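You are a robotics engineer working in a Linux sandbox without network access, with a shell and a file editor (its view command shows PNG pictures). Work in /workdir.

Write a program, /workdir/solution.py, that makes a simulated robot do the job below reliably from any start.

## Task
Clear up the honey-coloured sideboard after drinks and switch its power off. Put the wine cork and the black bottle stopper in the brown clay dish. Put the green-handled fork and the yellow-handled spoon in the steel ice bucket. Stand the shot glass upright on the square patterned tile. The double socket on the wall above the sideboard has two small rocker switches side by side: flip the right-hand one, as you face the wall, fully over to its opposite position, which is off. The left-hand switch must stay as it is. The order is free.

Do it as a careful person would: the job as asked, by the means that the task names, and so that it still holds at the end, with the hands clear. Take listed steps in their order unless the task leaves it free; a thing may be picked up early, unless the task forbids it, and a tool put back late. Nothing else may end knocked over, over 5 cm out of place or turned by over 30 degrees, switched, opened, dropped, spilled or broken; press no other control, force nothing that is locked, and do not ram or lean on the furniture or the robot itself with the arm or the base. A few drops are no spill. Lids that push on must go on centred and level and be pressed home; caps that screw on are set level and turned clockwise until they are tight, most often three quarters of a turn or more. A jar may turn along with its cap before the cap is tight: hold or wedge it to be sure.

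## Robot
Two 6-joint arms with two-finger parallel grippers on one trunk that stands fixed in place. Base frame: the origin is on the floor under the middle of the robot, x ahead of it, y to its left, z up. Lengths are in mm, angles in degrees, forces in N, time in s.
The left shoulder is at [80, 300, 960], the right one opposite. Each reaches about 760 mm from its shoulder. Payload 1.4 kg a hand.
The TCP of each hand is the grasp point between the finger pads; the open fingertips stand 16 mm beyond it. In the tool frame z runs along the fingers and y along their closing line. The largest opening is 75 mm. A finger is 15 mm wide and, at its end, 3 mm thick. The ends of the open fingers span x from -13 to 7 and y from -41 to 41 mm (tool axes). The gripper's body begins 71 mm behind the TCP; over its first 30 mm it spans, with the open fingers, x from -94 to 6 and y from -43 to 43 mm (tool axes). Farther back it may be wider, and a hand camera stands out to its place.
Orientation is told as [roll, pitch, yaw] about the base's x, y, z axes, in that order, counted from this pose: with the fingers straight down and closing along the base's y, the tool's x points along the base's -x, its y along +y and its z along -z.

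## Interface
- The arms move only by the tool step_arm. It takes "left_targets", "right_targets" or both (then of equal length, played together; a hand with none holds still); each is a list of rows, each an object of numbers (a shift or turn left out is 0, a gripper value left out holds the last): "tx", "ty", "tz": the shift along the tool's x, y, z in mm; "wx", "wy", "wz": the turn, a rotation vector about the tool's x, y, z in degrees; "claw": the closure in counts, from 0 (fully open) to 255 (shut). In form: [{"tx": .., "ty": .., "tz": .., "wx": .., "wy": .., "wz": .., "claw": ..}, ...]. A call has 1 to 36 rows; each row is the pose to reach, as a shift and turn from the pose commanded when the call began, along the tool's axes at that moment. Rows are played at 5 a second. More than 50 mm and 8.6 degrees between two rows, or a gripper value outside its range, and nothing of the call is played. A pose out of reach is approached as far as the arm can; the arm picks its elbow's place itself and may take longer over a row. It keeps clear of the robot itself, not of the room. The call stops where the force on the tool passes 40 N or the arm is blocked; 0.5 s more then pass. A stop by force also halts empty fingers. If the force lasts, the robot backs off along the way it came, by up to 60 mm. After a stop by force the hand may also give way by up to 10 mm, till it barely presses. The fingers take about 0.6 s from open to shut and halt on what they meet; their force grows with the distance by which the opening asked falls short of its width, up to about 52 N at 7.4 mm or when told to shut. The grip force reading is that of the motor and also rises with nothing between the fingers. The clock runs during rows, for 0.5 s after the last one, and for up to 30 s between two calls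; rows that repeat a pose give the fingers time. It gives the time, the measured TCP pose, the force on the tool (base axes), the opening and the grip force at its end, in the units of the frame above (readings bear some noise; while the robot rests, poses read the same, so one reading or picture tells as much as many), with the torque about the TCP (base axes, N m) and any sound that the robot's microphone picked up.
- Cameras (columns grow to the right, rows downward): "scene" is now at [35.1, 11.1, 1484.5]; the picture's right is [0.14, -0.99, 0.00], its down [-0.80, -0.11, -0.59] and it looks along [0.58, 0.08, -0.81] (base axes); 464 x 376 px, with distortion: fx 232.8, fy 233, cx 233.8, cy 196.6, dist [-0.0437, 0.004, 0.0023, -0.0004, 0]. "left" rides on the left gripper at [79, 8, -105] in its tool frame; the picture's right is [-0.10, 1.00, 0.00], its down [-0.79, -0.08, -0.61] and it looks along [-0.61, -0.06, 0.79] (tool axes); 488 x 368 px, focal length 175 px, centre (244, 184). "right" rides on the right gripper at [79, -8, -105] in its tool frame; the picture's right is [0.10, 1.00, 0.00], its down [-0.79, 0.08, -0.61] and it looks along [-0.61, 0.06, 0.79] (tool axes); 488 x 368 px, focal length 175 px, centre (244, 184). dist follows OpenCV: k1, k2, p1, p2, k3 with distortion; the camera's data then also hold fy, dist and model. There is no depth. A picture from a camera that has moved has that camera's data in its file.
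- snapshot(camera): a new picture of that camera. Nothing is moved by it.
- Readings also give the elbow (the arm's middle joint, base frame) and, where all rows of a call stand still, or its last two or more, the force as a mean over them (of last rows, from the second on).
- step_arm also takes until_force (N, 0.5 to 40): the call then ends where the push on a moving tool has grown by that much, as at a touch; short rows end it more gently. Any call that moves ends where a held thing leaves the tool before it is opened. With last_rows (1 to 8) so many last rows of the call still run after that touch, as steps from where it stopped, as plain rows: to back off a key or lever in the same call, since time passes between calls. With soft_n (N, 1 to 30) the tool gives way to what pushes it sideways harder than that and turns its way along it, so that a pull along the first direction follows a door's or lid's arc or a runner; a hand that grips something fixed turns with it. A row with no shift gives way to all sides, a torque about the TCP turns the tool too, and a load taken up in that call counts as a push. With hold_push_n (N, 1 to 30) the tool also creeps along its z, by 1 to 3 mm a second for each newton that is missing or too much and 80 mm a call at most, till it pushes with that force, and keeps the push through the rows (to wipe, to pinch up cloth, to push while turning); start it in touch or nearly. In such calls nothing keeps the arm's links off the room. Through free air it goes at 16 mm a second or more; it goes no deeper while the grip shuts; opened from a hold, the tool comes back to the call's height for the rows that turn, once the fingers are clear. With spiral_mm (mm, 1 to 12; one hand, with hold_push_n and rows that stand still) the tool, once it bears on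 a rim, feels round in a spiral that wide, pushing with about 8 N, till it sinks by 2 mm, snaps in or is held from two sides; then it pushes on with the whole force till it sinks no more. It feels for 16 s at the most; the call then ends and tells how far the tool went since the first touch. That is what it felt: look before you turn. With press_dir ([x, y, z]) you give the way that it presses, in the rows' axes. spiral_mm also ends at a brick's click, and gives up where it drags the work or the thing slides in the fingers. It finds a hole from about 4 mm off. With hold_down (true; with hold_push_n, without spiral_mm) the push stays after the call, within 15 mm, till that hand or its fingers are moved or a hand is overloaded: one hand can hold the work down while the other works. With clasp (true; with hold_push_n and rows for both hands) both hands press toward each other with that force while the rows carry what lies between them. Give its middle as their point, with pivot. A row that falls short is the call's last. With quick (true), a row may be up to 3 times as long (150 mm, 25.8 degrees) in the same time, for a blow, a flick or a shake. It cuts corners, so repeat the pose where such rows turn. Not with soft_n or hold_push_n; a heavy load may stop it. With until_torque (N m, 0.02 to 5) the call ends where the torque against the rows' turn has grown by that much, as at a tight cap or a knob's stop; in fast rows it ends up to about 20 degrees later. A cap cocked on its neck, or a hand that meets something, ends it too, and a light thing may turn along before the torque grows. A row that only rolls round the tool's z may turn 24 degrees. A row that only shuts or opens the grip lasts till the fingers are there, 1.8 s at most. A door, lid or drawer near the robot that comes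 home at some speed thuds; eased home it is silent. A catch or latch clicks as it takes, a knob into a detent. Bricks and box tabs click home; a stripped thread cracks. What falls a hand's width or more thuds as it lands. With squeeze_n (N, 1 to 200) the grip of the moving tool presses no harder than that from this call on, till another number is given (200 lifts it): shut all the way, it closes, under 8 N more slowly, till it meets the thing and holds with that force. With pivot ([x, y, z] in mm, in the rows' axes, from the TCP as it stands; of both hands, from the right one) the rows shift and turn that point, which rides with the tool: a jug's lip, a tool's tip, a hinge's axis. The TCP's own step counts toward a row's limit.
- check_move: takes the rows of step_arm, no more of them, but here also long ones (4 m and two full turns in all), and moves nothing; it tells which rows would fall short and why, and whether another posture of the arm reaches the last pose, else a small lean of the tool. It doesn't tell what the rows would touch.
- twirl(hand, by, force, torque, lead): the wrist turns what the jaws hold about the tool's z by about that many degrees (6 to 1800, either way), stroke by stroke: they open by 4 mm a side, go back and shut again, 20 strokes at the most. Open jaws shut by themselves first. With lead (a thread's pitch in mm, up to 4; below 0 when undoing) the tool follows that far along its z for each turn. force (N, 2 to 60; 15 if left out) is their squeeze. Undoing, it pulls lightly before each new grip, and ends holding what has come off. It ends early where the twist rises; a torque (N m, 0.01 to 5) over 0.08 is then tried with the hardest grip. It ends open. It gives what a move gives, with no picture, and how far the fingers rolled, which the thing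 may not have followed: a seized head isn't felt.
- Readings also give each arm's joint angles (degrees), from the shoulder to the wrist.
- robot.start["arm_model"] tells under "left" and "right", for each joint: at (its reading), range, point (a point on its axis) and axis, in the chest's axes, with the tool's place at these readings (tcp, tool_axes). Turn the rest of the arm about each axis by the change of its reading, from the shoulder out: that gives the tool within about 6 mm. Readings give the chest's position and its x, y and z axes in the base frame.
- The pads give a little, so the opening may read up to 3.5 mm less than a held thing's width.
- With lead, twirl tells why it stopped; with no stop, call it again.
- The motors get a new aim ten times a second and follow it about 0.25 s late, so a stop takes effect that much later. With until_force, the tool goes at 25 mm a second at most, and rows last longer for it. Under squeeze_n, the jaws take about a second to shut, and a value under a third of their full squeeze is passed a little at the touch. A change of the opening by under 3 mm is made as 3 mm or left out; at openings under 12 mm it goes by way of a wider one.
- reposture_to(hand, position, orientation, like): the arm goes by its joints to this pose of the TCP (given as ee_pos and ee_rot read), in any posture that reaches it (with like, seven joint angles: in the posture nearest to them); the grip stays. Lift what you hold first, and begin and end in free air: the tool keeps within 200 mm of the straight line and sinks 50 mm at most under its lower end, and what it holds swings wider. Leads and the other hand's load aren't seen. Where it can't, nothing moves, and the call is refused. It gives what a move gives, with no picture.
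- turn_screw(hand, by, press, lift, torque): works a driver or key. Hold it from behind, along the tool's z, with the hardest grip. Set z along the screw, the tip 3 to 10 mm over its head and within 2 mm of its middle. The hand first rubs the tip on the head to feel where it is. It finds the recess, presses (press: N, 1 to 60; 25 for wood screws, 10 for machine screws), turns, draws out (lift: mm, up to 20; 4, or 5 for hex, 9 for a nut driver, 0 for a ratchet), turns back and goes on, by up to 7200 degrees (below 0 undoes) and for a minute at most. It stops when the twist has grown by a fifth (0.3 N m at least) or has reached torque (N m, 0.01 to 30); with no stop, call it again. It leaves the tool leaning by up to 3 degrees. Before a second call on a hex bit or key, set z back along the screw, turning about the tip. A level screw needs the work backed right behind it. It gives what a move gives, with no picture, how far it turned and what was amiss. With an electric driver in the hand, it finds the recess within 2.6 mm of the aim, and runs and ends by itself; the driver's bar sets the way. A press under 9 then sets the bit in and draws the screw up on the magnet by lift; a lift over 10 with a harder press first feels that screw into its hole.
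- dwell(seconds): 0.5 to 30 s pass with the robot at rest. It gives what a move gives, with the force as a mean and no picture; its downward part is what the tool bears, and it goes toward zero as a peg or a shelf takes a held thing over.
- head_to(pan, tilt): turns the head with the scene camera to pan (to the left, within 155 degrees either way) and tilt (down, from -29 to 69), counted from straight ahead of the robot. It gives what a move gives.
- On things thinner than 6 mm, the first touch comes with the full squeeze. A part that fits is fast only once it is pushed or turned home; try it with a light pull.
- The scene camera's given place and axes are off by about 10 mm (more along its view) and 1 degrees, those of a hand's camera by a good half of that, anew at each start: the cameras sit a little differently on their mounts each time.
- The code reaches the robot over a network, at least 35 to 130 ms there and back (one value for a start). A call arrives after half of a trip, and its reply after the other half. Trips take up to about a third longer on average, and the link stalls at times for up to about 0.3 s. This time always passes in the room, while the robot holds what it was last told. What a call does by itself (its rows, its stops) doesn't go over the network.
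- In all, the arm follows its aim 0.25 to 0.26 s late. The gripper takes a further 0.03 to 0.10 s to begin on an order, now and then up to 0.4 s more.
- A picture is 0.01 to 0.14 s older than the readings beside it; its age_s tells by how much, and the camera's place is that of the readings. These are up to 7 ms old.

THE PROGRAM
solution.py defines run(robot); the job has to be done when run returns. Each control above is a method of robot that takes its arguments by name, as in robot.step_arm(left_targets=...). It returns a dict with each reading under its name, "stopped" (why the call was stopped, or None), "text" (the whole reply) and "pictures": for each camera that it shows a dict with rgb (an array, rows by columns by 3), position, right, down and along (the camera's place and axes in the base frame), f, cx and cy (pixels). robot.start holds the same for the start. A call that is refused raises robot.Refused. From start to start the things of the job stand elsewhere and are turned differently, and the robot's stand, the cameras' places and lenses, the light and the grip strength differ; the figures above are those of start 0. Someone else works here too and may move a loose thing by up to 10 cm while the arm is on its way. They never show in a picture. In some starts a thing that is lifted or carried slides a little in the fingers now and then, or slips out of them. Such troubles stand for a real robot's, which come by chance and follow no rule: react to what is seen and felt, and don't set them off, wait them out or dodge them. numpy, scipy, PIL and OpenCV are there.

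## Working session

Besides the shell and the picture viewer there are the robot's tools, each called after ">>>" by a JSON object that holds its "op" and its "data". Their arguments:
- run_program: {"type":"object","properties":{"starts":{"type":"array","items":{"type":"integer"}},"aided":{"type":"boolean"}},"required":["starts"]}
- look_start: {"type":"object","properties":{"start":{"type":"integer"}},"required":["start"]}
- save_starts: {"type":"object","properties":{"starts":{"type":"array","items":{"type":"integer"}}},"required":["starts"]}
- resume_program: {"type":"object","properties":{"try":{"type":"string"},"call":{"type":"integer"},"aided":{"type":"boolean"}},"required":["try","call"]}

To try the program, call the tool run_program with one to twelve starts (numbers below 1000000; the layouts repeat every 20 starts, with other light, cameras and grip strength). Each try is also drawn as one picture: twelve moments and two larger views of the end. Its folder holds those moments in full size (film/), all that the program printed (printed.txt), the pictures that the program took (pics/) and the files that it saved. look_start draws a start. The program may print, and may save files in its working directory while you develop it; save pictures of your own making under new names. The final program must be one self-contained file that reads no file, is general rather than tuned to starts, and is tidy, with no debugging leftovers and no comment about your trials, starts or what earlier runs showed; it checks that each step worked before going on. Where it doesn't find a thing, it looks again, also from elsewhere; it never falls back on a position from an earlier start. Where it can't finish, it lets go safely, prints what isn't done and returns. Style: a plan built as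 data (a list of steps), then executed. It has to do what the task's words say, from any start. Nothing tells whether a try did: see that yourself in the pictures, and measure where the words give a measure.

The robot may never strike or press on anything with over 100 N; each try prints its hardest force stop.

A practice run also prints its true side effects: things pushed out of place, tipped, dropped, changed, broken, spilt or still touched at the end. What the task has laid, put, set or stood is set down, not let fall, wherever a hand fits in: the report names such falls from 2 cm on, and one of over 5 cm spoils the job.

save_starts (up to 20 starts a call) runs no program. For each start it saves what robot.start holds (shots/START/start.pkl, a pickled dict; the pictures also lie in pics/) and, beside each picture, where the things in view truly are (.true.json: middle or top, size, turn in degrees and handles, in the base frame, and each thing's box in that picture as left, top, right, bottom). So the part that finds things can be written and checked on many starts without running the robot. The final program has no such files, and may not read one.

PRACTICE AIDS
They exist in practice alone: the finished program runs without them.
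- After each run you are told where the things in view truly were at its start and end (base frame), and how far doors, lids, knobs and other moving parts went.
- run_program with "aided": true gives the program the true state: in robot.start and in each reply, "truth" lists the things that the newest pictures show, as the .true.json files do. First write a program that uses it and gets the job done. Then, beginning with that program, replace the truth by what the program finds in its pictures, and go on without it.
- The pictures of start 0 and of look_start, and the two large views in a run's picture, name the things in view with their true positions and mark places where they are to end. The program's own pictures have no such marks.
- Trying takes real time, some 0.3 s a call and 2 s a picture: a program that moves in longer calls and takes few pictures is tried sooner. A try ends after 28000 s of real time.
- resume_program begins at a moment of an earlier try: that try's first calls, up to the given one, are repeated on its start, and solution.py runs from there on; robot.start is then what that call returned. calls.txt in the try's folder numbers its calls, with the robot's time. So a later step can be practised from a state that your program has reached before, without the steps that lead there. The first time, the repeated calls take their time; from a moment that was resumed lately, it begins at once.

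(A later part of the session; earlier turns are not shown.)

```bash
cd /workdir; cat src/10_base.py src/25_things.py
```

```text
"""Clear the sideboard and switch off the right-hand socket switch.

The green mat is the reference for everything: the head camera and both arms are calibrated on its edges.
Things are found with the head camera, measured again with a hand camera just before they are touched, and
each step is checked by sight and by the grip. Lengths are in mm, angles in degrees.
"""
import copy
from dataclasses import dataclass, replace

import cv2
import numpy as np
from scipy import ndimage
from scipy.optimize import least_squares
from scipy.spatial import cKDTree
from scipy.spatial.transform import Rotation

TOP = 763.0                              # height of the mat's surface
MAT_DEPTH, MAT_LENGTH = 348.0, 1190.0
UP = np.array([0.0, 0.0, 1.0])
FINGERS_DOWN = np.diag([-1.0, 1.0, -1.0])
FULL_OPEN = 75.0
MAT_COLOUR = np.array([168.0, 176.0, 155.0])   # every picture is balanced so that the mat has this colour


class Setback(Exception):
    """A step did not work out; it may be tried again after a fresh look."""


# ---------------------------------------------------------------- geometry

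def turn(vector):
    return Rotation.from_rotvec(vector, degrees=True).as_matrix()


def turn_vector(matrix):
    return Rotation.from_matrix(matrix).as_rotvec(degrees=True)


def about(axis, angles):
    """Rotation matrices about the x, y or z axis (0, 1, 2)."""
    angles = np.radians(angles)
    i, j = (axis + 1) % 3, (axis + 2) % 3
    matrix = np.zeros(np.shape(angles) + (3, 3))
    matrix[..., axis, axis] = 1
    matrix[..., i, i] = matrix[..., j, j] = np.cos(angles)
    matrix[..., j, i] = np.sin(angles)
    matrix[..., i, j] = -np.sin(angles)
    return matrix


def pose(position, axes=np.eye(3)):
    position = np.asarray(position, float)
    result = np.zeros(np.broadcast_shapes(position.shape[:-1], axes.shape[:-2]) + (4, 4))
    result[..., :3, :3], result[..., :3, 3], result[..., 3, 3] = axes, position, 1
    return result


def inverse(poses):
    axes = np.swapaxes(poses[..., :3, :3], -1, -2)
    return pose(-(axes @ poses[..., :3, 3:])[..., 0], axes)


def carry(poses, points):
    """The points (n by 3) as seen from outside each of the poses."""
    return np.asarray(points, float) @ np.swapaxes(poses[..., :3, :3], -1, -2) + poses[..., None, :3, 3]


def shifted(poses, shift):
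    return pose(poses[..., :3, 3] + shift, poses[..., :3, :3])


def unit(vectors):
    return vectors / np.maximum(np.linalg.norm(vectors, axis=-1, keepdims=True), 1e-9)


def apart(point, other):
    """The distance between two points as seen from above."""
    return np.linalg.norm((point - other)[:2])


def heading(angles):
    angles = np.radians(angles)
    return np.stack([np.cos(angles), np.sin(angles), np.zeros_like(angles)], -1)


def bearing(vectors):
    return np.degrees(np.arctan2(vectors[..., 1], vectors[..., 0]))


def wrap(angles):
    return (angles + 180) % 360 - 180


def combinations(*values):
    """Every combination of the values, as one flat array for each of them."""
    return [grid.ravel().astype(float) for grid in np.meshgrid(*values, indexing='ij')]


def box(xs, ys, zs):
    return np.column_stack(combinations(xs, ys, zs))


def squared_up(axes):
    left, _, right = np.linalg.svd(axes)
    return left @ right


def sample(image, pixels):
    """The image's values at the pixels (..., 2), interpolated."""
    if image.ndim == 3:
        return np.stack([sample(image[..., c], pixels) for c in range(image.shape[2])], -1)
    return ndimage.map_coordinates(image, [pixels[..., 1], pixels[..., 0]], order=1, mode='nearest')


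# ---------------------------------------------------------------- cameras

class View:
    """One picture, with the pose of its camera as stated and as corrected."""

    def __init__(self, picture):
        self.rgb = picture['rgb'].astype(np.float32)
        axes = np.column_stack([picture['right'], picture['down'], picture['along']])
        self.stated = self.pose = pose(picture['position'], squared_up(axes))
        self.focal = np.array([picture['f'], picture.get('fy', picture['f'])], float)
        self.centre = np.array([picture['cx'], picture['cy']], float) - 0.5
        self.distortion = np.array(picture.get('dist', np.zeros(5)), float)
        self.hidden = np.zeros(self.rgb.shape[:2], bool)

    @property
    def eye(self):
        return self.pose[:3, 3]

    def project(self, points):
        local = (np.asarray(points, float) - self.eye) @ self.pose[:3, :3]
        depth = np.maximum(local[..., 2], 1.0)
        x, y = local[..., 0] / depth, local[..., 1] / depth
        if self.distortion.any():
            k1, k2, p1, p2, k3 = self.distortion
            r = np.minimum(x * x + y * y, 3.0)
            gain = 1 + r * (k1 + r * (k2 + r * k3))
            x, y = (x * gain + 2 * p1 * x * y + p2 * (r + 2 * x * x),
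                    y * gain + 2 * p2 * x * y + p1 * (r + 2 * y * y))
        return np.stack([x, y], -1) * self.focal + self.centre

    def rays(self, pixels):
        """Unit rays through the pixels, in the camera's own axes."""
        flat = (np.asarray(pixels, float).reshape(-1, 1, 2) - self.centre) / self.focal
        flat = cv2.undistortPoints(flat, np.eye(3), self.distortion)[:, 0]
        return unit(np.column_stack([flat, np.ones(len(flat))]))

    def on_plane(self, pixels, point, normal=UP):
        rays = self.rays(pixels) @ self.pose[:3, :3].T
        return self.eye + rays * ((point - self.eye) @ normal / (rays @ normal))[:, None]

    def shows(self, pixels):
        """Which of the pixels lie in the picture and are not covered by the robot."""
        height, width = self.hidden.shape
        u, v = np.moveaxis(np.rint(np.clip(pixels, -1, 2000)).astype(int), -1, 0)
        inside = (u >= 1) & (v >= 1) & (u < width - 1) & (v < height - 1)
        return inside & ~self.hidden[np.clip(v, 0, height - 1), np.clip(u, 0, width - 1)]


class Mat:
    """The mat. Its frame lies at its front right corner, x toward the wall and y along it."""

    def __init__(self, corner, yaw):
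        self.frame = pose([corner[0], corner[1], TOP], about(2, yaw))
        self.inward, self.along = self.frame[:3, 0], self.frame[:3, 1]
        self.edge_points = carry(self.frame, [[0, 0, 0], [MAT_DEPTH, 0, 0], [0, 0, 0]])
        self.edge_ways = np.array([self.along, self.along, self.inward])
        self.edge_outsides = np.array([-self.inward, self.inward, -self.along])

    def point(self, x, y, z=0.0):
        return np.stack(np.broadcast_arrays(x, y, z), -1) @ self.frame[:3, :3].T + self.frame[:3, 3]

    def local(self, points):
        return (np.asarray(points, float) - self.frame[:3, 3]) @ self.frame[:3, :3]

    def border_distance(self, points):
        """How far inside the mat's outline the points lie."""
        x, y, _ = np.moveaxis(self.local(points), -1, 0)
        return np.minimum(np.minimum(x, MAT_DEPTH - x), np.minimum(y, MAT_LENGTH - y))

    def edge_planes(self, edges, cameras):
        """Normals of the planes through each camera and edge, in the camera's axes."""
        normals = unit(np.cross(self.edge_points[edges] - cameras[..., :3, 3], self.edge_ways[edges]))
        return (normals[..., None, :] @ cameras[..., :3, :3])[..., 0, :]

    def sight_edges(self, view, tolerance):
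        """Finds the mat's edges near where they are expected; gives (edge, ray) twice for each one seen."""
        pixels, outward = border_pixels(view)
        if len(pixels) < 20:
            return []
        rays = view.rays(pixels)
        across = unit(np.cross(rays, view.rays(pixels + outward[:, ::-1] * [-1, 1])))
        across *= np.sign(np.sum(across * view.rays(pixels + outward), 1))[:, None]
        chance, sightings = np.random.default_rng(0), []
        for edge in range(3):
            plane = self.edge_planes(edge, view.pose)
            plane *= np.sign(plane @ (self.edge_outsides[edge] @ view.pose[:3, :3]))
            near = rays[(np.abs(rays @ plane) < np.radians(tolerance)) & (across @ plane > 0.93)]
            if len(near) < 25:
                continue
            trials = np.cross(*near[chance.integers(len(near), size=(2, 300))])
            trials = unit(trials[np.linalg.norm(trials, axis=1) > 0.05])
            trials = trials[np.abs(trials @ plane) > np.cos(np.radians(tolerance + 1))]
            if not len(trials):
                continue
            fitting = np.abs(trials @ near.T) < 0.004
            line = near[fitting[fitting.sum(1).argmax()]]
            if len(line) >= 25:
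                middle = line.mean(0)
                _, spread, ways = np.linalg.svd(line - middle, full_matrices=False)
                half = ways[0] * spread[0] / np.sqrt(len(line))
                sightings += [(edge, middle + half), (edge, middle - half)]
        return sightings


def tints(rgb):
    """Brightness, red over green and green over blue, as logarithms that are zero for the mat."""
    red, green, blue = np.moveaxis(np.log((np.maximum(rgb, 0) + 4) / (MAT_COLOUR + 4)), -1, 0)
    return np.stack([(red + green + blue) / 3, red - green, green - blue], -1)


def looks_like_mat(rgb):
    return (np.abs(tints(rgb)) < [0.7, 0.075, 0.14]).all(-1)


class ColourBalance:
    """Gives the mat the same colour in all pictures of one camera, whose cast stays while its exposure varies."""

    def __init__(self):
        self.history = []

    def apply(self, view, points):
        """The mat is the least red wide area among the points."""
        pixels = view.project(points)
        colours = sample(cv2.GaussianBlur(view.rgb, (0, 0), 1.5), pixels[view.shows(pixels)])
        colours = colours[(colours.min(1) > 60) & (colours.max(1) < 250)]
        if len(colours) >= 60:
            hues = tints(colours)[:, 1:]
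            low, high = np.percentile(hues[:, 0], [8, 25])
            hue = np.median(hues[(hues[:, 0] >= low) & (hues[:, 0] <= high)], 0)
            alike = (np.abs(hues - hue) < [0.05, 0.09]).all(1)
            if alike.sum() >= 40:
                self.history.append(np.log(MAT_COLOUR / np.median(colours[alike], 0)))
        if self.history:
            usual = np.median(self.history, 0)
            view.rgb *= np.exp(self.history[-1] if np.ptp(self.history[-1] - usual) < 0.07 else usual)


def border_pixels(view):
    """Pixels where the mat's colour turns into that of wood, with the direction toward the wood."""
    smooth = cv2.GaussianBlur(view.rgb, (0, 0), 0.8)
    warmth = smooth[..., 0] - smooth[..., 1] / 2 - smooth[..., 2] / 2
    slope = np.dstack([cv2.Sobel(warmth, cv2.CV_32F, 1, 0), cv2.Sobel(warmth, cv2.CV_32F, 0, 1)]) / 8
    strength = np.linalg.norm(slope, axis=2)
    v, u = np.nonzero(strength > 5)
    pixels, outward = np.column_stack([u, v]).astype(float), unit(slope[v, u])
    before, here, after = sample(strength, pixels - outward), strength[v, u], sample(strength, pixels + outward)
    keep = ((here >= before) & (here > after) & (tints(sample(smooth, pixels + 2.5 * outward))[:, 1] > 0.17)
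            & looks_like_mat(sample(smooth, pixels - 3 * outward))
            & looks_like_mat(sample(smooth, pixels - 6 * outward)))
    peak = 0.5 * (before - after) / np.minimum(before - 2 * here + after, -1e-6)
    return (pixels + peak[:, None] * outward)[keep], outward[keep]


def find_fingertips(views, expected):
    """The pixels of both open fingertips: the ends of the dark shape that stays put in all the views."""
    zoom = 4
    steady = np.percentile([view.rgb.max(2) for view in views], 80, axis=0).astype(np.float32)
    tips = []
    for u, v in np.rint(expected).astype(int):
        left, top = u - 35, v - 35
        patch = cv2.resize(steady[top:v + 45, left:u + 35], None, fx=zoom, fy=zoom, interpolation=cv2.INTER_CUBIC)
        level = (np.percentile(patch[50 * zoom:], 10) + np.median(patch[:45 * zoom])) / 2
        labels, _ = ndimage.label(patch < level)
        roots = labels[-1][labels[-1] > 0]
        if not len(roots):
            return None
        finger = labels == np.bincount(roots).argmax()
        row = np.nonzero(finger.any(1))[0][0]
        columns = np.nonzero(finger[min(row + 2 * zoom, len(finger) - 1)])[0]
        if row == 0 or len(columns) > 10 * zoom:
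            return None
        tips.append([left + (columns.mean() + 0.5) / zoom - 0.5, top + row / zoom - 0.5])
    return np.array(tips)


def densest(values, width):
    """How many of the values lie in the fullest stretch of this width, and the middle of that."""
    values = np.sort(np.r_[values, 0])
    counts = np.searchsorted(values, values + width) - np.arange(len(values))
    return counts.max(), values[counts.argmax()] + width / 2


def find_mat(view):
    """The mat as the head camera sees it, or None: two long edges at the right distance, and its right end."""
    pixels, outward = border_pixels(view)
    if len(pixels) < 100:
        return None
    points = view.on_plane(pixels, TOP * UP)
    ways = view.on_plane(pixels + outward, TOP * UP) - points
    fits = []
    for yaw in np.arange(-30, 30.1, 0.5):
        (x, y, _), (backward, leftward, _) = (points @ about(2, yaw)).T, (ways @ about(2, yaw)).T
        count, front = densest(x - MAT_DEPTH * (backward > 0), 12)
        end = densest(y[(leftward < 0) & (x > front + 20) & (x < front + MAT_DEPTH - 20)], 12)[1]
        fits.append((count, *about(2, yaw)[:2, :2] @ [front, end], yaw))
    guess = np.array(max(fits)[1:])
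    for tolerance in (4, 2):
        sightings = Mat(guess[:2], guess[2]).sight_edges(view, tolerance)
        if len(sightings) < 6:
            return None
        edges, rays = (np.array(column) for column in zip(*sightings))
        guess = least_squares(lambda g: np.sum(Mat(g[:2], g[2]).edge_planes(edges, view.pose) * rays, 1) * 500, guess).x
    return Mat(guess[:2], guess[2])


def head_correction(views, mat):
    """How the head camera truly sits on its mount, from the mat's edges in the views."""
    spread = np.array([10, 10, 14, 1, 1, 1])
    sightings = [(view.stated, edge, ray) for view in views for edge, ray in mat.sight_edges(view, 3)]
    if not sightings:
        return np.eye(4)
    stated, edges, rays = (np.array(column) for column in zip(*sightings))

    def correction(scaled):
        return pose((scaled * spread)[:3], turn((scaled * spread)[3:]))

    def misfit(scaled):
        return np.r_[np.sum(mat.edge_planes(edges, stated @ correction(scaled)) * rays, 1) / 0.0007, scaled]

    return correction(least_squares(misfit, np.zeros(6), loss='soft_l1', f_scale=2).x)


# ---------------------------------------------------------------- the things

class Kind:
    """The shape of a thing, as rings along its own z axis: place, half width and, if flat, half thickness.

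    tilts are the angles of that axis from the vertical at which the thing can rest, the usual one first.
    The fingers take it at one of the grip_places along the axis, at best the first, grip_depth beyond the TCP.
    """

    def __init__(self, name, rings, tilts=(0,), grip_places=(0,), grip_depth=0, square=False):
        self.name, self.tilts, self.grip_places, self.grip_depth = name, tilts, grip_places, grip_depth
        self.square, self.flat = square, len(rings[0]) == 3
        self.places, self.half_widths, half_thicknesses = np.array([(r[0], r[1], r[-1]) for r in rings], float).T
        outline = heading(np.arange(0, 360, 3.75))
        if square:
            outline /= np.abs(outline).max(1, keepdims=True)
        self.rings = outline * np.c_[half_thicknesses, self.half_widths, self.places][:, None]
        self.rings[..., 2] = self.places[:, None]
        skin = np.concatenate([np.linspace(a, b, int(np.abs(b - a).max() / 3) + 2).reshape(-1, 3)
                               for a, b in zip(self.rings, self.rings[1:])])
        self.surface = skin[np.unique(np.rint(skin / 3), axis=0, return_index=True)[1]]
        self.corners = self.rings[:, ::8].reshape(-1, 3)
        self.grip_width = 2 * np.interp(grip_places[0], self.places, self.half_widths)

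    def resting(self, spots, axes):
        """Poses with these axes in which the thing stands on the spots."""
        lowest = (axes[..., 2, :] @ self.corners.T).min(-1)
        return pose(spots - lowest[..., None] * UP, axes)


CORK = Kind('wine cork', [(-22, 0), (-22, 6), (-10, 11), (10, 11), (22, 6), (22, 0)], (90, 0), (0,), 7)
STOPPER = Kind('bottle stopper', [(-20, 0), (-20, 14), (-16, 17), (-10, 17), (-6, 10), (20, 8), (20, 0)],
               (0, 106), (10,), 7)
FORK = Kind('fork', [(-70, 5, 3), (-66, 7, 4.5), (14, 6.5, 4.5), (15, 3, 1.5), (34, 3, 1.5), (44, 11, 2), (70, 11, 2)],
            (90,), (-54, -62, -36, -16, 4), 11)
SPOON = Kind('spoon', [(-65, 5, 3), (-61, 7, 4.5), (13, 6.5, 4.5), (14, 3, 1.5), (29, 3, 1.5), (38, 12, 4),
                       (48, 14, 4.5), (58, 11, 4), (65, 3, 1.5)], (90,), (-50, -57, -34, -15, 4), 11)
GLASS = Kind('shot glass', [(-27.5, 0), (-27.5, 17), (27.5, 22)], (0, 85, 180), (5,), 2)
DISH = Kind('clay dish', [(0, 58), (31, 70), (33, 67), (5, 52)])
BUCKET = Kind('ice bucket', [(0, 40), (88, 52), (96, 70), (104, 54), (118, 57)])
TILE = Kind('tile', [(0, 45), (8, 45), (8, 0)], square=True)
KINDS = [DISH, BUCKET, TILE, STOPPER, FORK, SPOON, CORK, GLASS]
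FLOORS = {DISH: 6.0, BUCKET: 3.0, TILE: 8.0}       # height of the surface that takes other things


@dataclass(frozen=True)
class Thing:
    kind: Kind
    pose: np.ndarray
    exact: bool = False              # whether it was measured from close by

    @property
    def position(self):
        return self.pose[:3, 3]

    @property
    def axis(self):
        return self.pose[:3, 2]

    @property
    def standing(self):
        return abs(self.axis[2]) > 0.7

    def distance(self, other):
        """How far the ends of its axis lie from those of the other."""
        ends = [[0, 0, self.kind.places.min()], [0, 0, self.kind.places.max()]]
        own, others = carry(self.pose, ends), carry(other.pose, ends)
        return min(np.linalg.norm(own - others[::way], axis=1).max() for way in (1, -1)[:1 + (self.kind is CORK)])


# ---------------------------------------------------------------- free space

# Cuts through a finger: place along the tool's z, back edge along its x, and thickness.
FINGER = np.array([[16, -4, 3], [0, -15, 6], [-25, -42, 16], [-60, -85, 29], [-71, -94, 29]])


def hand_balls(opening):
    """The hand as balls (x, y, z, radius) in the tool frame, with more margin the farther from the fingertips."""
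    balls = []
    for z in (14.5, 10, 5, -1, -9, -20, -34, -52):
        back, thickness = (np.interp(-z, -FINGER[:, 0], column) for column in FINGER.T[1:])
        balls += [(x, side * (opening + thickness) / 2, z, thickness / 2 + (14.5 - z) / 15)
                  for x in np.linspace(back + thickness / 2, 6.5 - thickness / 2, 4) for side in (-1, 1)]
    balls += [(x, y, -86, 25) for x in (-79, -56, -32, -9) for y in (-28, 0, 28)]
    balls += [(-44, 0, -125, 45), (-44, 0, -166, 48), (79, 0, -105, 28), (50, 0, -122, 20), (20, 0, -138, 20)]
    return np.array(balls)


def placed_balls(poses, balls):
    centres = carry(poses, balls[:, :3])
    return np.concatenate([centres, np.broadcast_to(balls[:, 3:], centres.shape[:-1] + (1,))], -1)


def thing_balls(kind):
    """A thing as balls in its own frame."""
    places = np.linspace(kind.places.min() + 4, kind.places.max() - 4, 16 if kind.flat else 5)
    radii = np.maximum(np.interp(places, kind.places, kind.half_widths) - 4, 0)
    ways = heading(np.arange(90, 450, 180 if kind.flat else 45))
    return np.array([(x * radius, y * radius, z, 4) for z, radius in zip(places, radii) for x, y, _ in ways])


def slid(kind, in_hand, part):
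    """A thing's poses in the hand after this part of the longest slide to be reckoned with; cutlery swings down."""
    if not kind.flat:
        return shifted(in_hand, [0, 0, 20 * part])
    pinch = np.array([0, 0, kind.grip_depth])
    return pose(pinch, about(1, -30 * part * np.sign(in_hand[..., 0, 3]))) @ shifted(in_hand, -pinch)


def load_balls(tools, kind, in_hand, slides=(0,)):
    """The load of each of the tools as balls, as it hangs after each of the slides."""
    return np.concatenate([placed_balls(tools @ slid(kind, in_hand, part), thing_balls(kind)) for part in slides], -2)


class Space:
    """What the arm has to keep clear of: the things, other objects on the mat, the sideboard and the wall."""

    def __init__(self, mat, wall, things, clutter):
        self.mat, self.wall = mat, wall
        points = np.concatenate([np.zeros((0, 3)), *clutter, *[carry(t.pose, t.kind.surface) for t in things]])
        self.points = cKDTree(points, leafsize=32, balanced_tree=False)

    def gap_to_things(self, balls, enough=12.0):
        """The least gap round each set of balls (..., n, 4); gaps beyond enough are not told apart."""
        gaps = np.full(balls.shape[:-1], enough)
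        for low, high in ((0, 8), (8, 30), (30, 65)):
            some = (balls[..., 3] > low) & (balls[..., 3] <= high)
            distances = self.points.query(balls[some][:, :3], distance_upper_bound=high + enough)[0]
            gaps[some] = np.minimum(distances - balls[some][:, 3], enough)
        return gaps.min(-1)

    def gap_to_room(self, balls):
        x, _, z = np.moveaxis(self.mat.local(balls[..., :3]), -1, 0)
        return (np.minimum(z, self.wall - x) - balls[..., 3]).min(-1)
```

```bash
cd /workdir; cat src/30_see.py
```

```text
# ---------------------------------------------------------------- finding the things

CLUTTER_HEIGHT = 260.0


def ramp(values, zero, one):
    return np.clip((values - zero) / (one - zero), 0, 1)


def likeness(colour, shade, red, yellow):
    """How much pixels with these tints look like the colour, from 0 to 1."""
    dull = ramp(np.abs(red), 0.5, 0.3) * ramp(np.abs(yellow), 0.55, 0.35)
    if colour == 'clay':
        return ramp(red, 0.2, 0.42) * ramp(red - 0.75 * yellow, 0.05, 0.18) * ramp(shade, -0.15, -0.45)
    if colour == 'black':
        return ramp(shade, -0.55, -1.15) * dull
    if colour == 'mirror':
        glare = ramp(shade, 0.1, 0.3) * ramp(red + yellow, 0.05, -0.05)
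        return ndimage.grey_closing(np.maximum(ramp(shade, -0.2, -0.9) * dull, 0.7 * glare), 3)
    if colour == 'cork':
        tan = ramp(red, 0.06, 0.16) * ramp(yellow, 0.04, 0.14) * ramp(red + yellow, 0.8, 0.6) * ramp(shade, -1.4, -1)
        return ndimage.grey_opening(tan, 3)
    if colour == 'green':
        return ramp(red, -0.08, -0.3)
    if colour == 'yellow':
        return ramp(yellow - 1.5 * red, 0.04, 0.18) * ramp(yellow, 0.2, 0.5) * ramp(red, -0.05, 0.08)
    if colour == 'steel':
        return ramp(np.hypot(shade / 3, np.hypot(red, np.minimum(yellow, 0))), 0.03, 0.09) * dull
    if colour == 'glaze':
        return ramp(red - 0.3 * yellow, 0.025, 0.07) * ramp(red + yellow, 0.45, 0.25) * ramp(shade, -1.2, -0.8)
    if colour == 'blue':
        return ramp(shade + yellow, -0.2, -0.55) * dull
    if colour == 'clear':
        return ramp(shade, -0.7, -0.1)
    return ramp(shade, -0.05, -0.6)


def drum(low, high, low_radius, high_radius):
    ring = heading(np.arange(0, 360, 15.0))
    return np.r_[ring * low_radius + low * UP, ring * high_radius + high * UP]


def solid(kind, first, last):
    return kind.rings[first:last + 1, ::4].reshape(-1, 3)


# For each kind: the score it must reach, and its marks as colour, weight and the convex solids that have the colour.
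LOOKS = {
    DISH: (0.4, [('clay', 1, [solid(DISH, 0, 2)])]),
    BUCKET: (0.3, [('mirror', 0.5, [drum(120, 121, 59, 59)]), ('edge', 0.5, [drum(120, 121, 59, 59)])]),
    TILE: (0.35, [('glaze', 0.7, [solid(TILE, 0, 1)]), ('blue', 0.3, [drum(8, 8, 15, 15)])]),
    STOPPER: (0.4, [('black', 1, [solid(STOPPER, 1, 4), solid(STOPPER, 4, 5)])]),
    FORK: (0.35, [('green', 0.75, [solid(FORK, 0, 2)]), ('steel', 0.25, [solid(FORK, 2, 4), solid(FORK, 4, 6)])]),
    SPOON: (0.35, [('yellow', 0.75, [solid(SPOON, 0, 2)]), ('steel', 0.25, [solid(SPOON, 2, 4), solid(SPOON, 4, 8)])]),
    CORK: (0.4, [('cork', 1, [solid(CORK, 1, 4)])]),
    GLASS: (0.3, [('dark walls', 0.55, [drum(-18, 27.5, 18, 22)]), ('clear', 0.2, [drum(-5, 12, 10, 10)]),
                  ('edge', 0.25, [drum(27, 27.5, 22, 22)])]),
}


def main_mark(kind):
    points = np.concatenate(LOOKS[kind][1][0][2])
    return (points.min(0) + points.max(0)) / 2


def body(thing):
    """The thing as convex solids."""
    if thing.kind is BUCKET:
        return [carry(thing.pose, drum(0, 117, 40, 58))]
    return [carry(thing.pose, points) for _, _, solids in LOOKS[thing.kind][1] for points in solids]


def turned(thing, angle):
    """The thing turned about the vertical through its main mark."""
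    mark = carry(thing.pose, [main_mark(thing.kind)])[0]
    return Thing(thing.kind, pose(mark, about(2, angle)) @ pose(-mark) @ thing.pose)


def outline(view, solids):
    """Points round the silhouette of the solids, and for each the outward direction in the picture."""
    hulls = [points[cv2.convexHull(view.project(points).astype(np.float32), returnPoints=False)[:, 0]]
             for points in solids]
    polygons = [view.project(hull) for hull in hulls]
    lengths = [np.r_[0, np.cumsum(np.linalg.norm(np.roll(p, -1, 0) - p, axis=1))] for p in polygons]
    spacing, points, ways = sum(length[-1] for length in lengths) / 48 + 1e-6, [], []
    for hull, length, polygon in zip(hulls, lengths, polygons):
        places = np.arange(spacing / 2, length[-1], spacing)
        places = places + spacing * np.array([[0], [-0.3], [0.3]])
        on, before, after = np.dstack([np.interp(places, length[:-1], column, period=length[-1]) for column in hull.T])
        free = [all(other is polygon or cv2.pointPolygonTest(other.astype(np.float32), pixel, True) < -0.5
                    for other in polygons) for pixel in view.project(on).tolist()]
        points.append(on[free])
        ways.append(unit(view.project(after) - view.project(before))[free][:, ::-1] * [1, -1])
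    return np.concatenate(points), np.concatenate(ways)


def silhouette(view, solids, margin=0):
    """The pixels that the convex solids cover."""
    mask = np.zeros(view.hidden.shape, np.uint8)
    for points in solids:
        pixels = view.project(points[(points - view.eye) @ view.pose[:3, 2] > 0])
        if len(pixels):
            cv2.fillConvexPoly(mask, cv2.convexHull(np.rint(np.clip(pixels, -3000, 3000)).astype(np.int32)), 1)
    return cv2.dilate(mask, np.ones((2 * margin + 1,) * 2, np.uint8)) > 0


def hide_hand(view, tool, opening, load):
    solids = [box([-94, 6], [-50, 50], [-160, -60])]
    for side in (-1, 1):
        cuts = [box([back, 7], side * (opening / 2 + np.array([0, thickness])), [z]) for z, back, thickness in FINGER]
        solids += [np.r_[near, far] for near, far in zip(cuts, cuts[1:])]
    if load:
        solids += body(load)
    view.hidden |= silhouette(view, [carry(tool, points) for points in solids], 3)


def hide_arm(view, bones, tool):
    joints = np.r_[bones, carry(tool, [[-44, 0, -160]])][:, None] + box(*[[-40, 40]] * 3)
    camera = carry(tool, np.r_[box([66, 92], [-20, 20], [-120, -90]), [[-15, 0, -150]]])
    view.hidden |= silhouette(view, [camera, *np.concatenate([joints[:-1], joints[1:]], 1)], 6)


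def leaning_poses(kind):
    """The poses in which a piece of cutlery can lean in the bucket, head down."""
    around, across = combinations(np.arange(0, 360, 7.5), np.arange(120, 241, 15))
    heads, spans = 32 * heading(around + across), 32 * heading(around + across) - 49 * heading(around)
    leans = np.degrees(np.arcsin(np.linalg.norm(spans, axis=1) / np.ptp(kind.places)))
    axes = about(2, bearing(spans)) @ about(1, 180 - leans)
    return pose(heads + FLOORS[BUCKET] * UP - axes[..., 2] * kind.places.max(), axes)


def floor_under(position, kind, things):
    """The height on which a thing at this position rests."""
    for holder, radius in ((DISH, 55), (TILE, 45)):
        if kind not in FLOORS and holder in things and apart(things[holder].position, position) < radius:
            return TOP + FLOORS[holder]
    return TOP


class Sight:
    """Finds things in one view by how well their outlines part their own colours from the surroundings."""

    CELL = 4.0

    def __init__(self, view, mat, mirages=()):
        self.view, self.mat, self.mirages, self.maps, self.clear = view, mat, mirages, {}, ~view.hidden
        smooth = cv2.GaussianBlur(view.rgb, (0, 0), 0.7)
        self.tints = np.moveaxis(tints(smooth), -1, 0)
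        bare, size = looks_like_mat(smooth) & self.clear, int(100 * view.focal[0] / max(view.eye[2] - TOP, 150))
        lighting, cover = (ndimage.uniform_filter(part, size) for part in (self.tints[0] * bare, 1.0 * bare))
        self.tints[0] -= lighting / (cover + 0.05)
        self.cells = mat.point(*np.meshgrid(np.arange(-30, MAT_DEPTH + 60, self.CELL),
                                            np.arange(-120, MAT_LENGTH, self.CELL), indexing='ij'))

    def map(self, colour):
        if colour not in self.maps:
            self.maps[colour] = cv2.GaussianBlur(likeness(colour, *self.tints).astype(np.float32), (0, 0), 0.6)
        return self.maps[colour]

    def scores(self, thing, shifts, blur):
        """For each shift of the thing: the evidence along its outline, and the share of that which is in view."""
        view, evidence, share = self.view, 0, 0
        reach = max(1.4, blur * view.focal[0] / np.linalg.norm(thing.position - view.eye))
        for colour, weight, solids in LOOKS[thing.kind][1]:
            points, outward = outline(view, [carry(thing.pose, points) for points in solids])
            if not len(points):
                continue
            pixels, step = view.project(points + shifts[:, None]), reach * outward
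            if colour == 'edge':
                across, along = (np.abs(sample(self.tints[0], pixels + way) - sample(self.tints[0], pixels - way))
                                 for way in (step, step[:, ::-1] * [1, -1]))
                signs = (across - along) / (across + along + 0.2)
            else:
                signs = sample(self.map(colour), pixels - step) - sample(self.map(colour), pixels + step)
            if colour == 'dark walls':
                upward = unit(np.diff(view.project(carry(thing.pose, [-UP, UP])), axis=0))[0]
                signs *= 1.75 - 1.5 * (outward @ upward) ** 2
            shown = view.shows(pixels - step) & view.shows(pixels + step)
            evidence, share = evidence + weight * (signs * shown).mean(1), share + weight * shown.mean(1)
        return evidence + 0 * shifts[:, 0], share + 0 * shifts[:, 0]

    def best_near(self, things, span, step, blur):
        """The best of the things, each tried at shifts up to the span: score, share in view and thing."""
        shifts = box(*[np.arange(-span, span + 0.01, step)] * 2, [0])
        best = (-np.inf,)
        for thing in things:
            evidence, share = self.scores(thing, shifts, blur)
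            i = evidence.argmax()
            if evidence[i] > best[0]:
                best = evidence[i], share[i], Thing(thing.kind, shifted(thing.pose, shifts[i]))
        return best[0] / max(best[1], 0.1), best[1], best[2]

    def refine(self, thing, span=15):
        for span, step, blur, angle in ((span, 3, 3.5, 6), (3, 1, 1.5, 2), (1, 0.5, 0, 0.7)):
            angles = [0] if thing.standing and not thing.kind.square else angle * np.arange(-2, 3)
            score, share, thing = self.best_near([turned(thing, angle) for angle in angles], span, step, blur)
        return score, share, thing

    def likely_spots(self, kind):
        """The few points where the kind's main colour stands out most."""
        height = carry(kind.resting(np.zeros(3), about(1, kind.tilts[0])), [main_mark(kind)])[0, 2]
        pixels = self.view.project(self.cells + height * UP)
        shown = self.view.shows(pixels)
        flat = sample(self.map(LOOKS[kind][1][0][0]), pixels) * shown
        size = (0.5 * kind.half_widths.max() + 3) / self.CELL
        peaks = ndimage.gaussian_filter(flat, size) - ndimage.gaussian_filter(flat, 2.2 * size)
        peaks = (peaks * (peaks == ndimage.maximum_filter(peaks, 9)) * shown * self.plausibility(self.cells)).ravel()
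        order = np.argsort(-peaks)[:10]
        return self.cells.reshape(-1, 3)[order[peaks[order] > max(0.03, 0.25 * peaks.max())]] + height * UP

    def plausibility(self, points):
        """Sightings count less off the mat and out of the arms' reach."""
        reach = np.hypot(points[..., 0], np.maximum(np.abs(points[..., 1]) - 300, 0))
        return (0.5 + 0.5 * ramp(self.mat.border_distance(points), -15, 5)) * (0.5 + 0.5 * ramp(reach, 800, 750))

    def fits_at(self, kind, spot, things):
        """For each way in which the kind can rest, its best fit near the spot: score, share in view and thing."""
        floor = floor_under(spot, kind, things)
        for tilt in kind.tilts:
            yaws = np.arange(0, 90, 15) if kind.square else [0] if tilt % 180 == 0 else np.arange(0, 360, 15)
            axes = about(2, np.array(yaws, float)) @ about(1, tilt)
            poses = kind.resting((spot - axes @ main_mark(kind)) * [1, 1, 0] + floor * UP, axes)
            rough = self.best_near([Thing(kind, p) for p in poses], 16, 4, 3.5)[2]
            score, share, thing = self.refine(rough, 6)
            if kind.flat and self.is_reversed(thing, things.get(kind)):
                score, share, thing = self.refine(turned(thing, 180), 3)
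            yield score * (1 if tilt == kind.tilts[0] else 0.8) * self.plausibility(thing.position), share, thing

    def is_reversed(self, piece, last):
        """Whether the head of a piece of cutlery is at the other end: not on bare mat, and else as it was last."""
        head = piece.kind.surface[piece.kind.surface[:, 2] > 20] * [0, 0.7, 1]
        pixels = self.view.project(carry(np.array([piece.pose, turned(piece, 180).pose]), head))
        bare = ((1 - sample(self.map('steel'), pixels)) * self.view.shows(pixels)).mean(1)
        return bare[0] - bare[1] > (0.2 * piece.axis @ last.axis if last else 0)

    def find(self, kind, things):
        """The best fit of the kind anywhere in the view, or None; the place where it was last seen is favoured."""
        spots, fits, last = list(self.likely_spots(kind)), [], things.get(kind)
        if last and self.share(last) > 0.3:
            mark = carry(last.pose, [main_mark(kind)])[0]
            spots = [mark] + [spot for spot in spots if np.linalg.norm(spot - mark) > 10]
        for spot in spots:
            for score, share, thing in self.fits_at(kind, spot, things):
                if last and thing.distance(last) < 10:
                    score *= 1.25
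                refuted = any(other.kind is kind and thing.distance(other) < 15 for other in self.mirages)
                if score >= LOOKS[kind][0] and share > 0.45 and not refuted and not clashes(thing, things):
                    fits.append((score * min(share, 0.8), thing))
        return max(fits, key=lambda fit: fit[0])[1] if fits else None

    def follow(self, thing):
        """The thing measured anew close to where it is thought to be, or None."""
        if self.share(thing) > 0.3:
            score, share, thing = self.refine(thing)
            return thing if score >= 0.85 * LOOKS[thing.kind][0] and share > 0.4 else None

    def share(self, thing):
        return self.scores(thing, np.zeros((1, 3)), 0)[1][0]

    def shows_well(self, thing):
        """Whether the view is a close one from well above the thing."""
        way = self.view.eye - carry(thing.pose, [main_mark(thing.kind)])[0]
        return np.linalg.norm(way) < 400 and unit(way)[2] > 0.48 and self.share(thing) > 0.7

    def measure(self, things, sought=(), followed=()):
        """The things that this view shows: the sought kinds anywhere, the others near where they were."""
        seen = {}
        for kind in KINDS:
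            known = things | seen
            if kind is GLASS and DISH in known:
                self.view.hidden |= silhouette(self.view, body(known[DISH]), 1)
            thing = None
            if kind in sought:
                thing = self.find(kind, known)
            elif kind in things and (kind in followed or self.shows_well(things[kind])):
                thing = self.follow(things[kind])
            if thing:
                seen[kind] = thing
            if kind not in (DISH, TILE) and (thing or (kind in things and kind not in sought)):
                self.view.hidden |= silhouette(self.view, body(thing or things[kind]))
        return seen

    def cutlery_in(self, bucket):
        """The pieces of cutlery whose handles show in the bucket's opening, each in the pose that covers it best."""
        view, pieces = self.view, {}
        opening = silhouette(view, [carry(bucket.pose, drum(116, 117, 50, 50))]) & self.clear
        pixel_area = (np.linalg.norm(bucket.position + 117 * UP - view.eye) / view.focal[0]) ** 2
        for kind in (FORK, SPOON):
            handle = self.map(LOOKS[kind][1][0][0])
            if (handle[opening] > 0.6).sum() * pixel_area > 120:
                poses = shifted(leaning_poses(kind), bucket.position)
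                pixels = view.project(carry(poses, box([0], [-4, 0, 4], np.arange(kind.places.min() + 2, 12, 4))))
                pieces[kind] = Thing(kind, poses[sample((handle - 0.3) * opening, pixels).sum(1).argmax()])
        return pieces

    def find_clutter(self, things):
        """Columns of points over each group of large objects on the mat that are not among the things."""
        pixels = self.view.project(self.cells)
        shade, red, yellow = (sample(tint, pixels) for tint in self.tints)
        explained = silhouette(self.view, [carry(thing.pose, thing.kind.corners) for thing in things.values()])
        counted = self.view.shows(pixels) & (self.mat.border_distance(self.cells) > 4) & ~sample(explained, pixels)
        foreign = counted & ((shade > 0.25) | (shade < -0.7) | (np.abs(red) > 0.075) | (np.abs(yellow) > 0.14))
        area, filled = (ndimage.uniform_filter(1.0 * mask, 19) for mask in (counted, foreign))
        large = foreign & ndimage.maximum_filter((area > 0.65) & (filled > 0.8 * area), 23)
        labels, count = ndimage.label(ndimage.maximum_filter(large, 21))
        groups = []
        for label in range(1, count + 1):
            hull = cv2.convexHull(np.argwhere(large & (labels == label))[:, ::-1].astype(np.int32))
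            base = self.cells[::3, ::3][cv2.fillConvexPoly(np.zeros(labels.shape), hull, 1)[::3, ::3] > 0]
            groups.append(np.concatenate([base + height * UP for height in np.linspace(0, CLUTTER_HEIGHT, 11)]))
        return groups


def clashes(thing, things):
    """Whether the thing would be where the bucket stands, or one holder in another."""
    return any(apart(other.position, thing.position) < (85 if thing.kind in FLOORS else 45)
               for kind, other in things.items()
               if kind is not thing.kind and (kind is BUCKET or (kind in FLOORS and thing.kind in FLOORS)))
```

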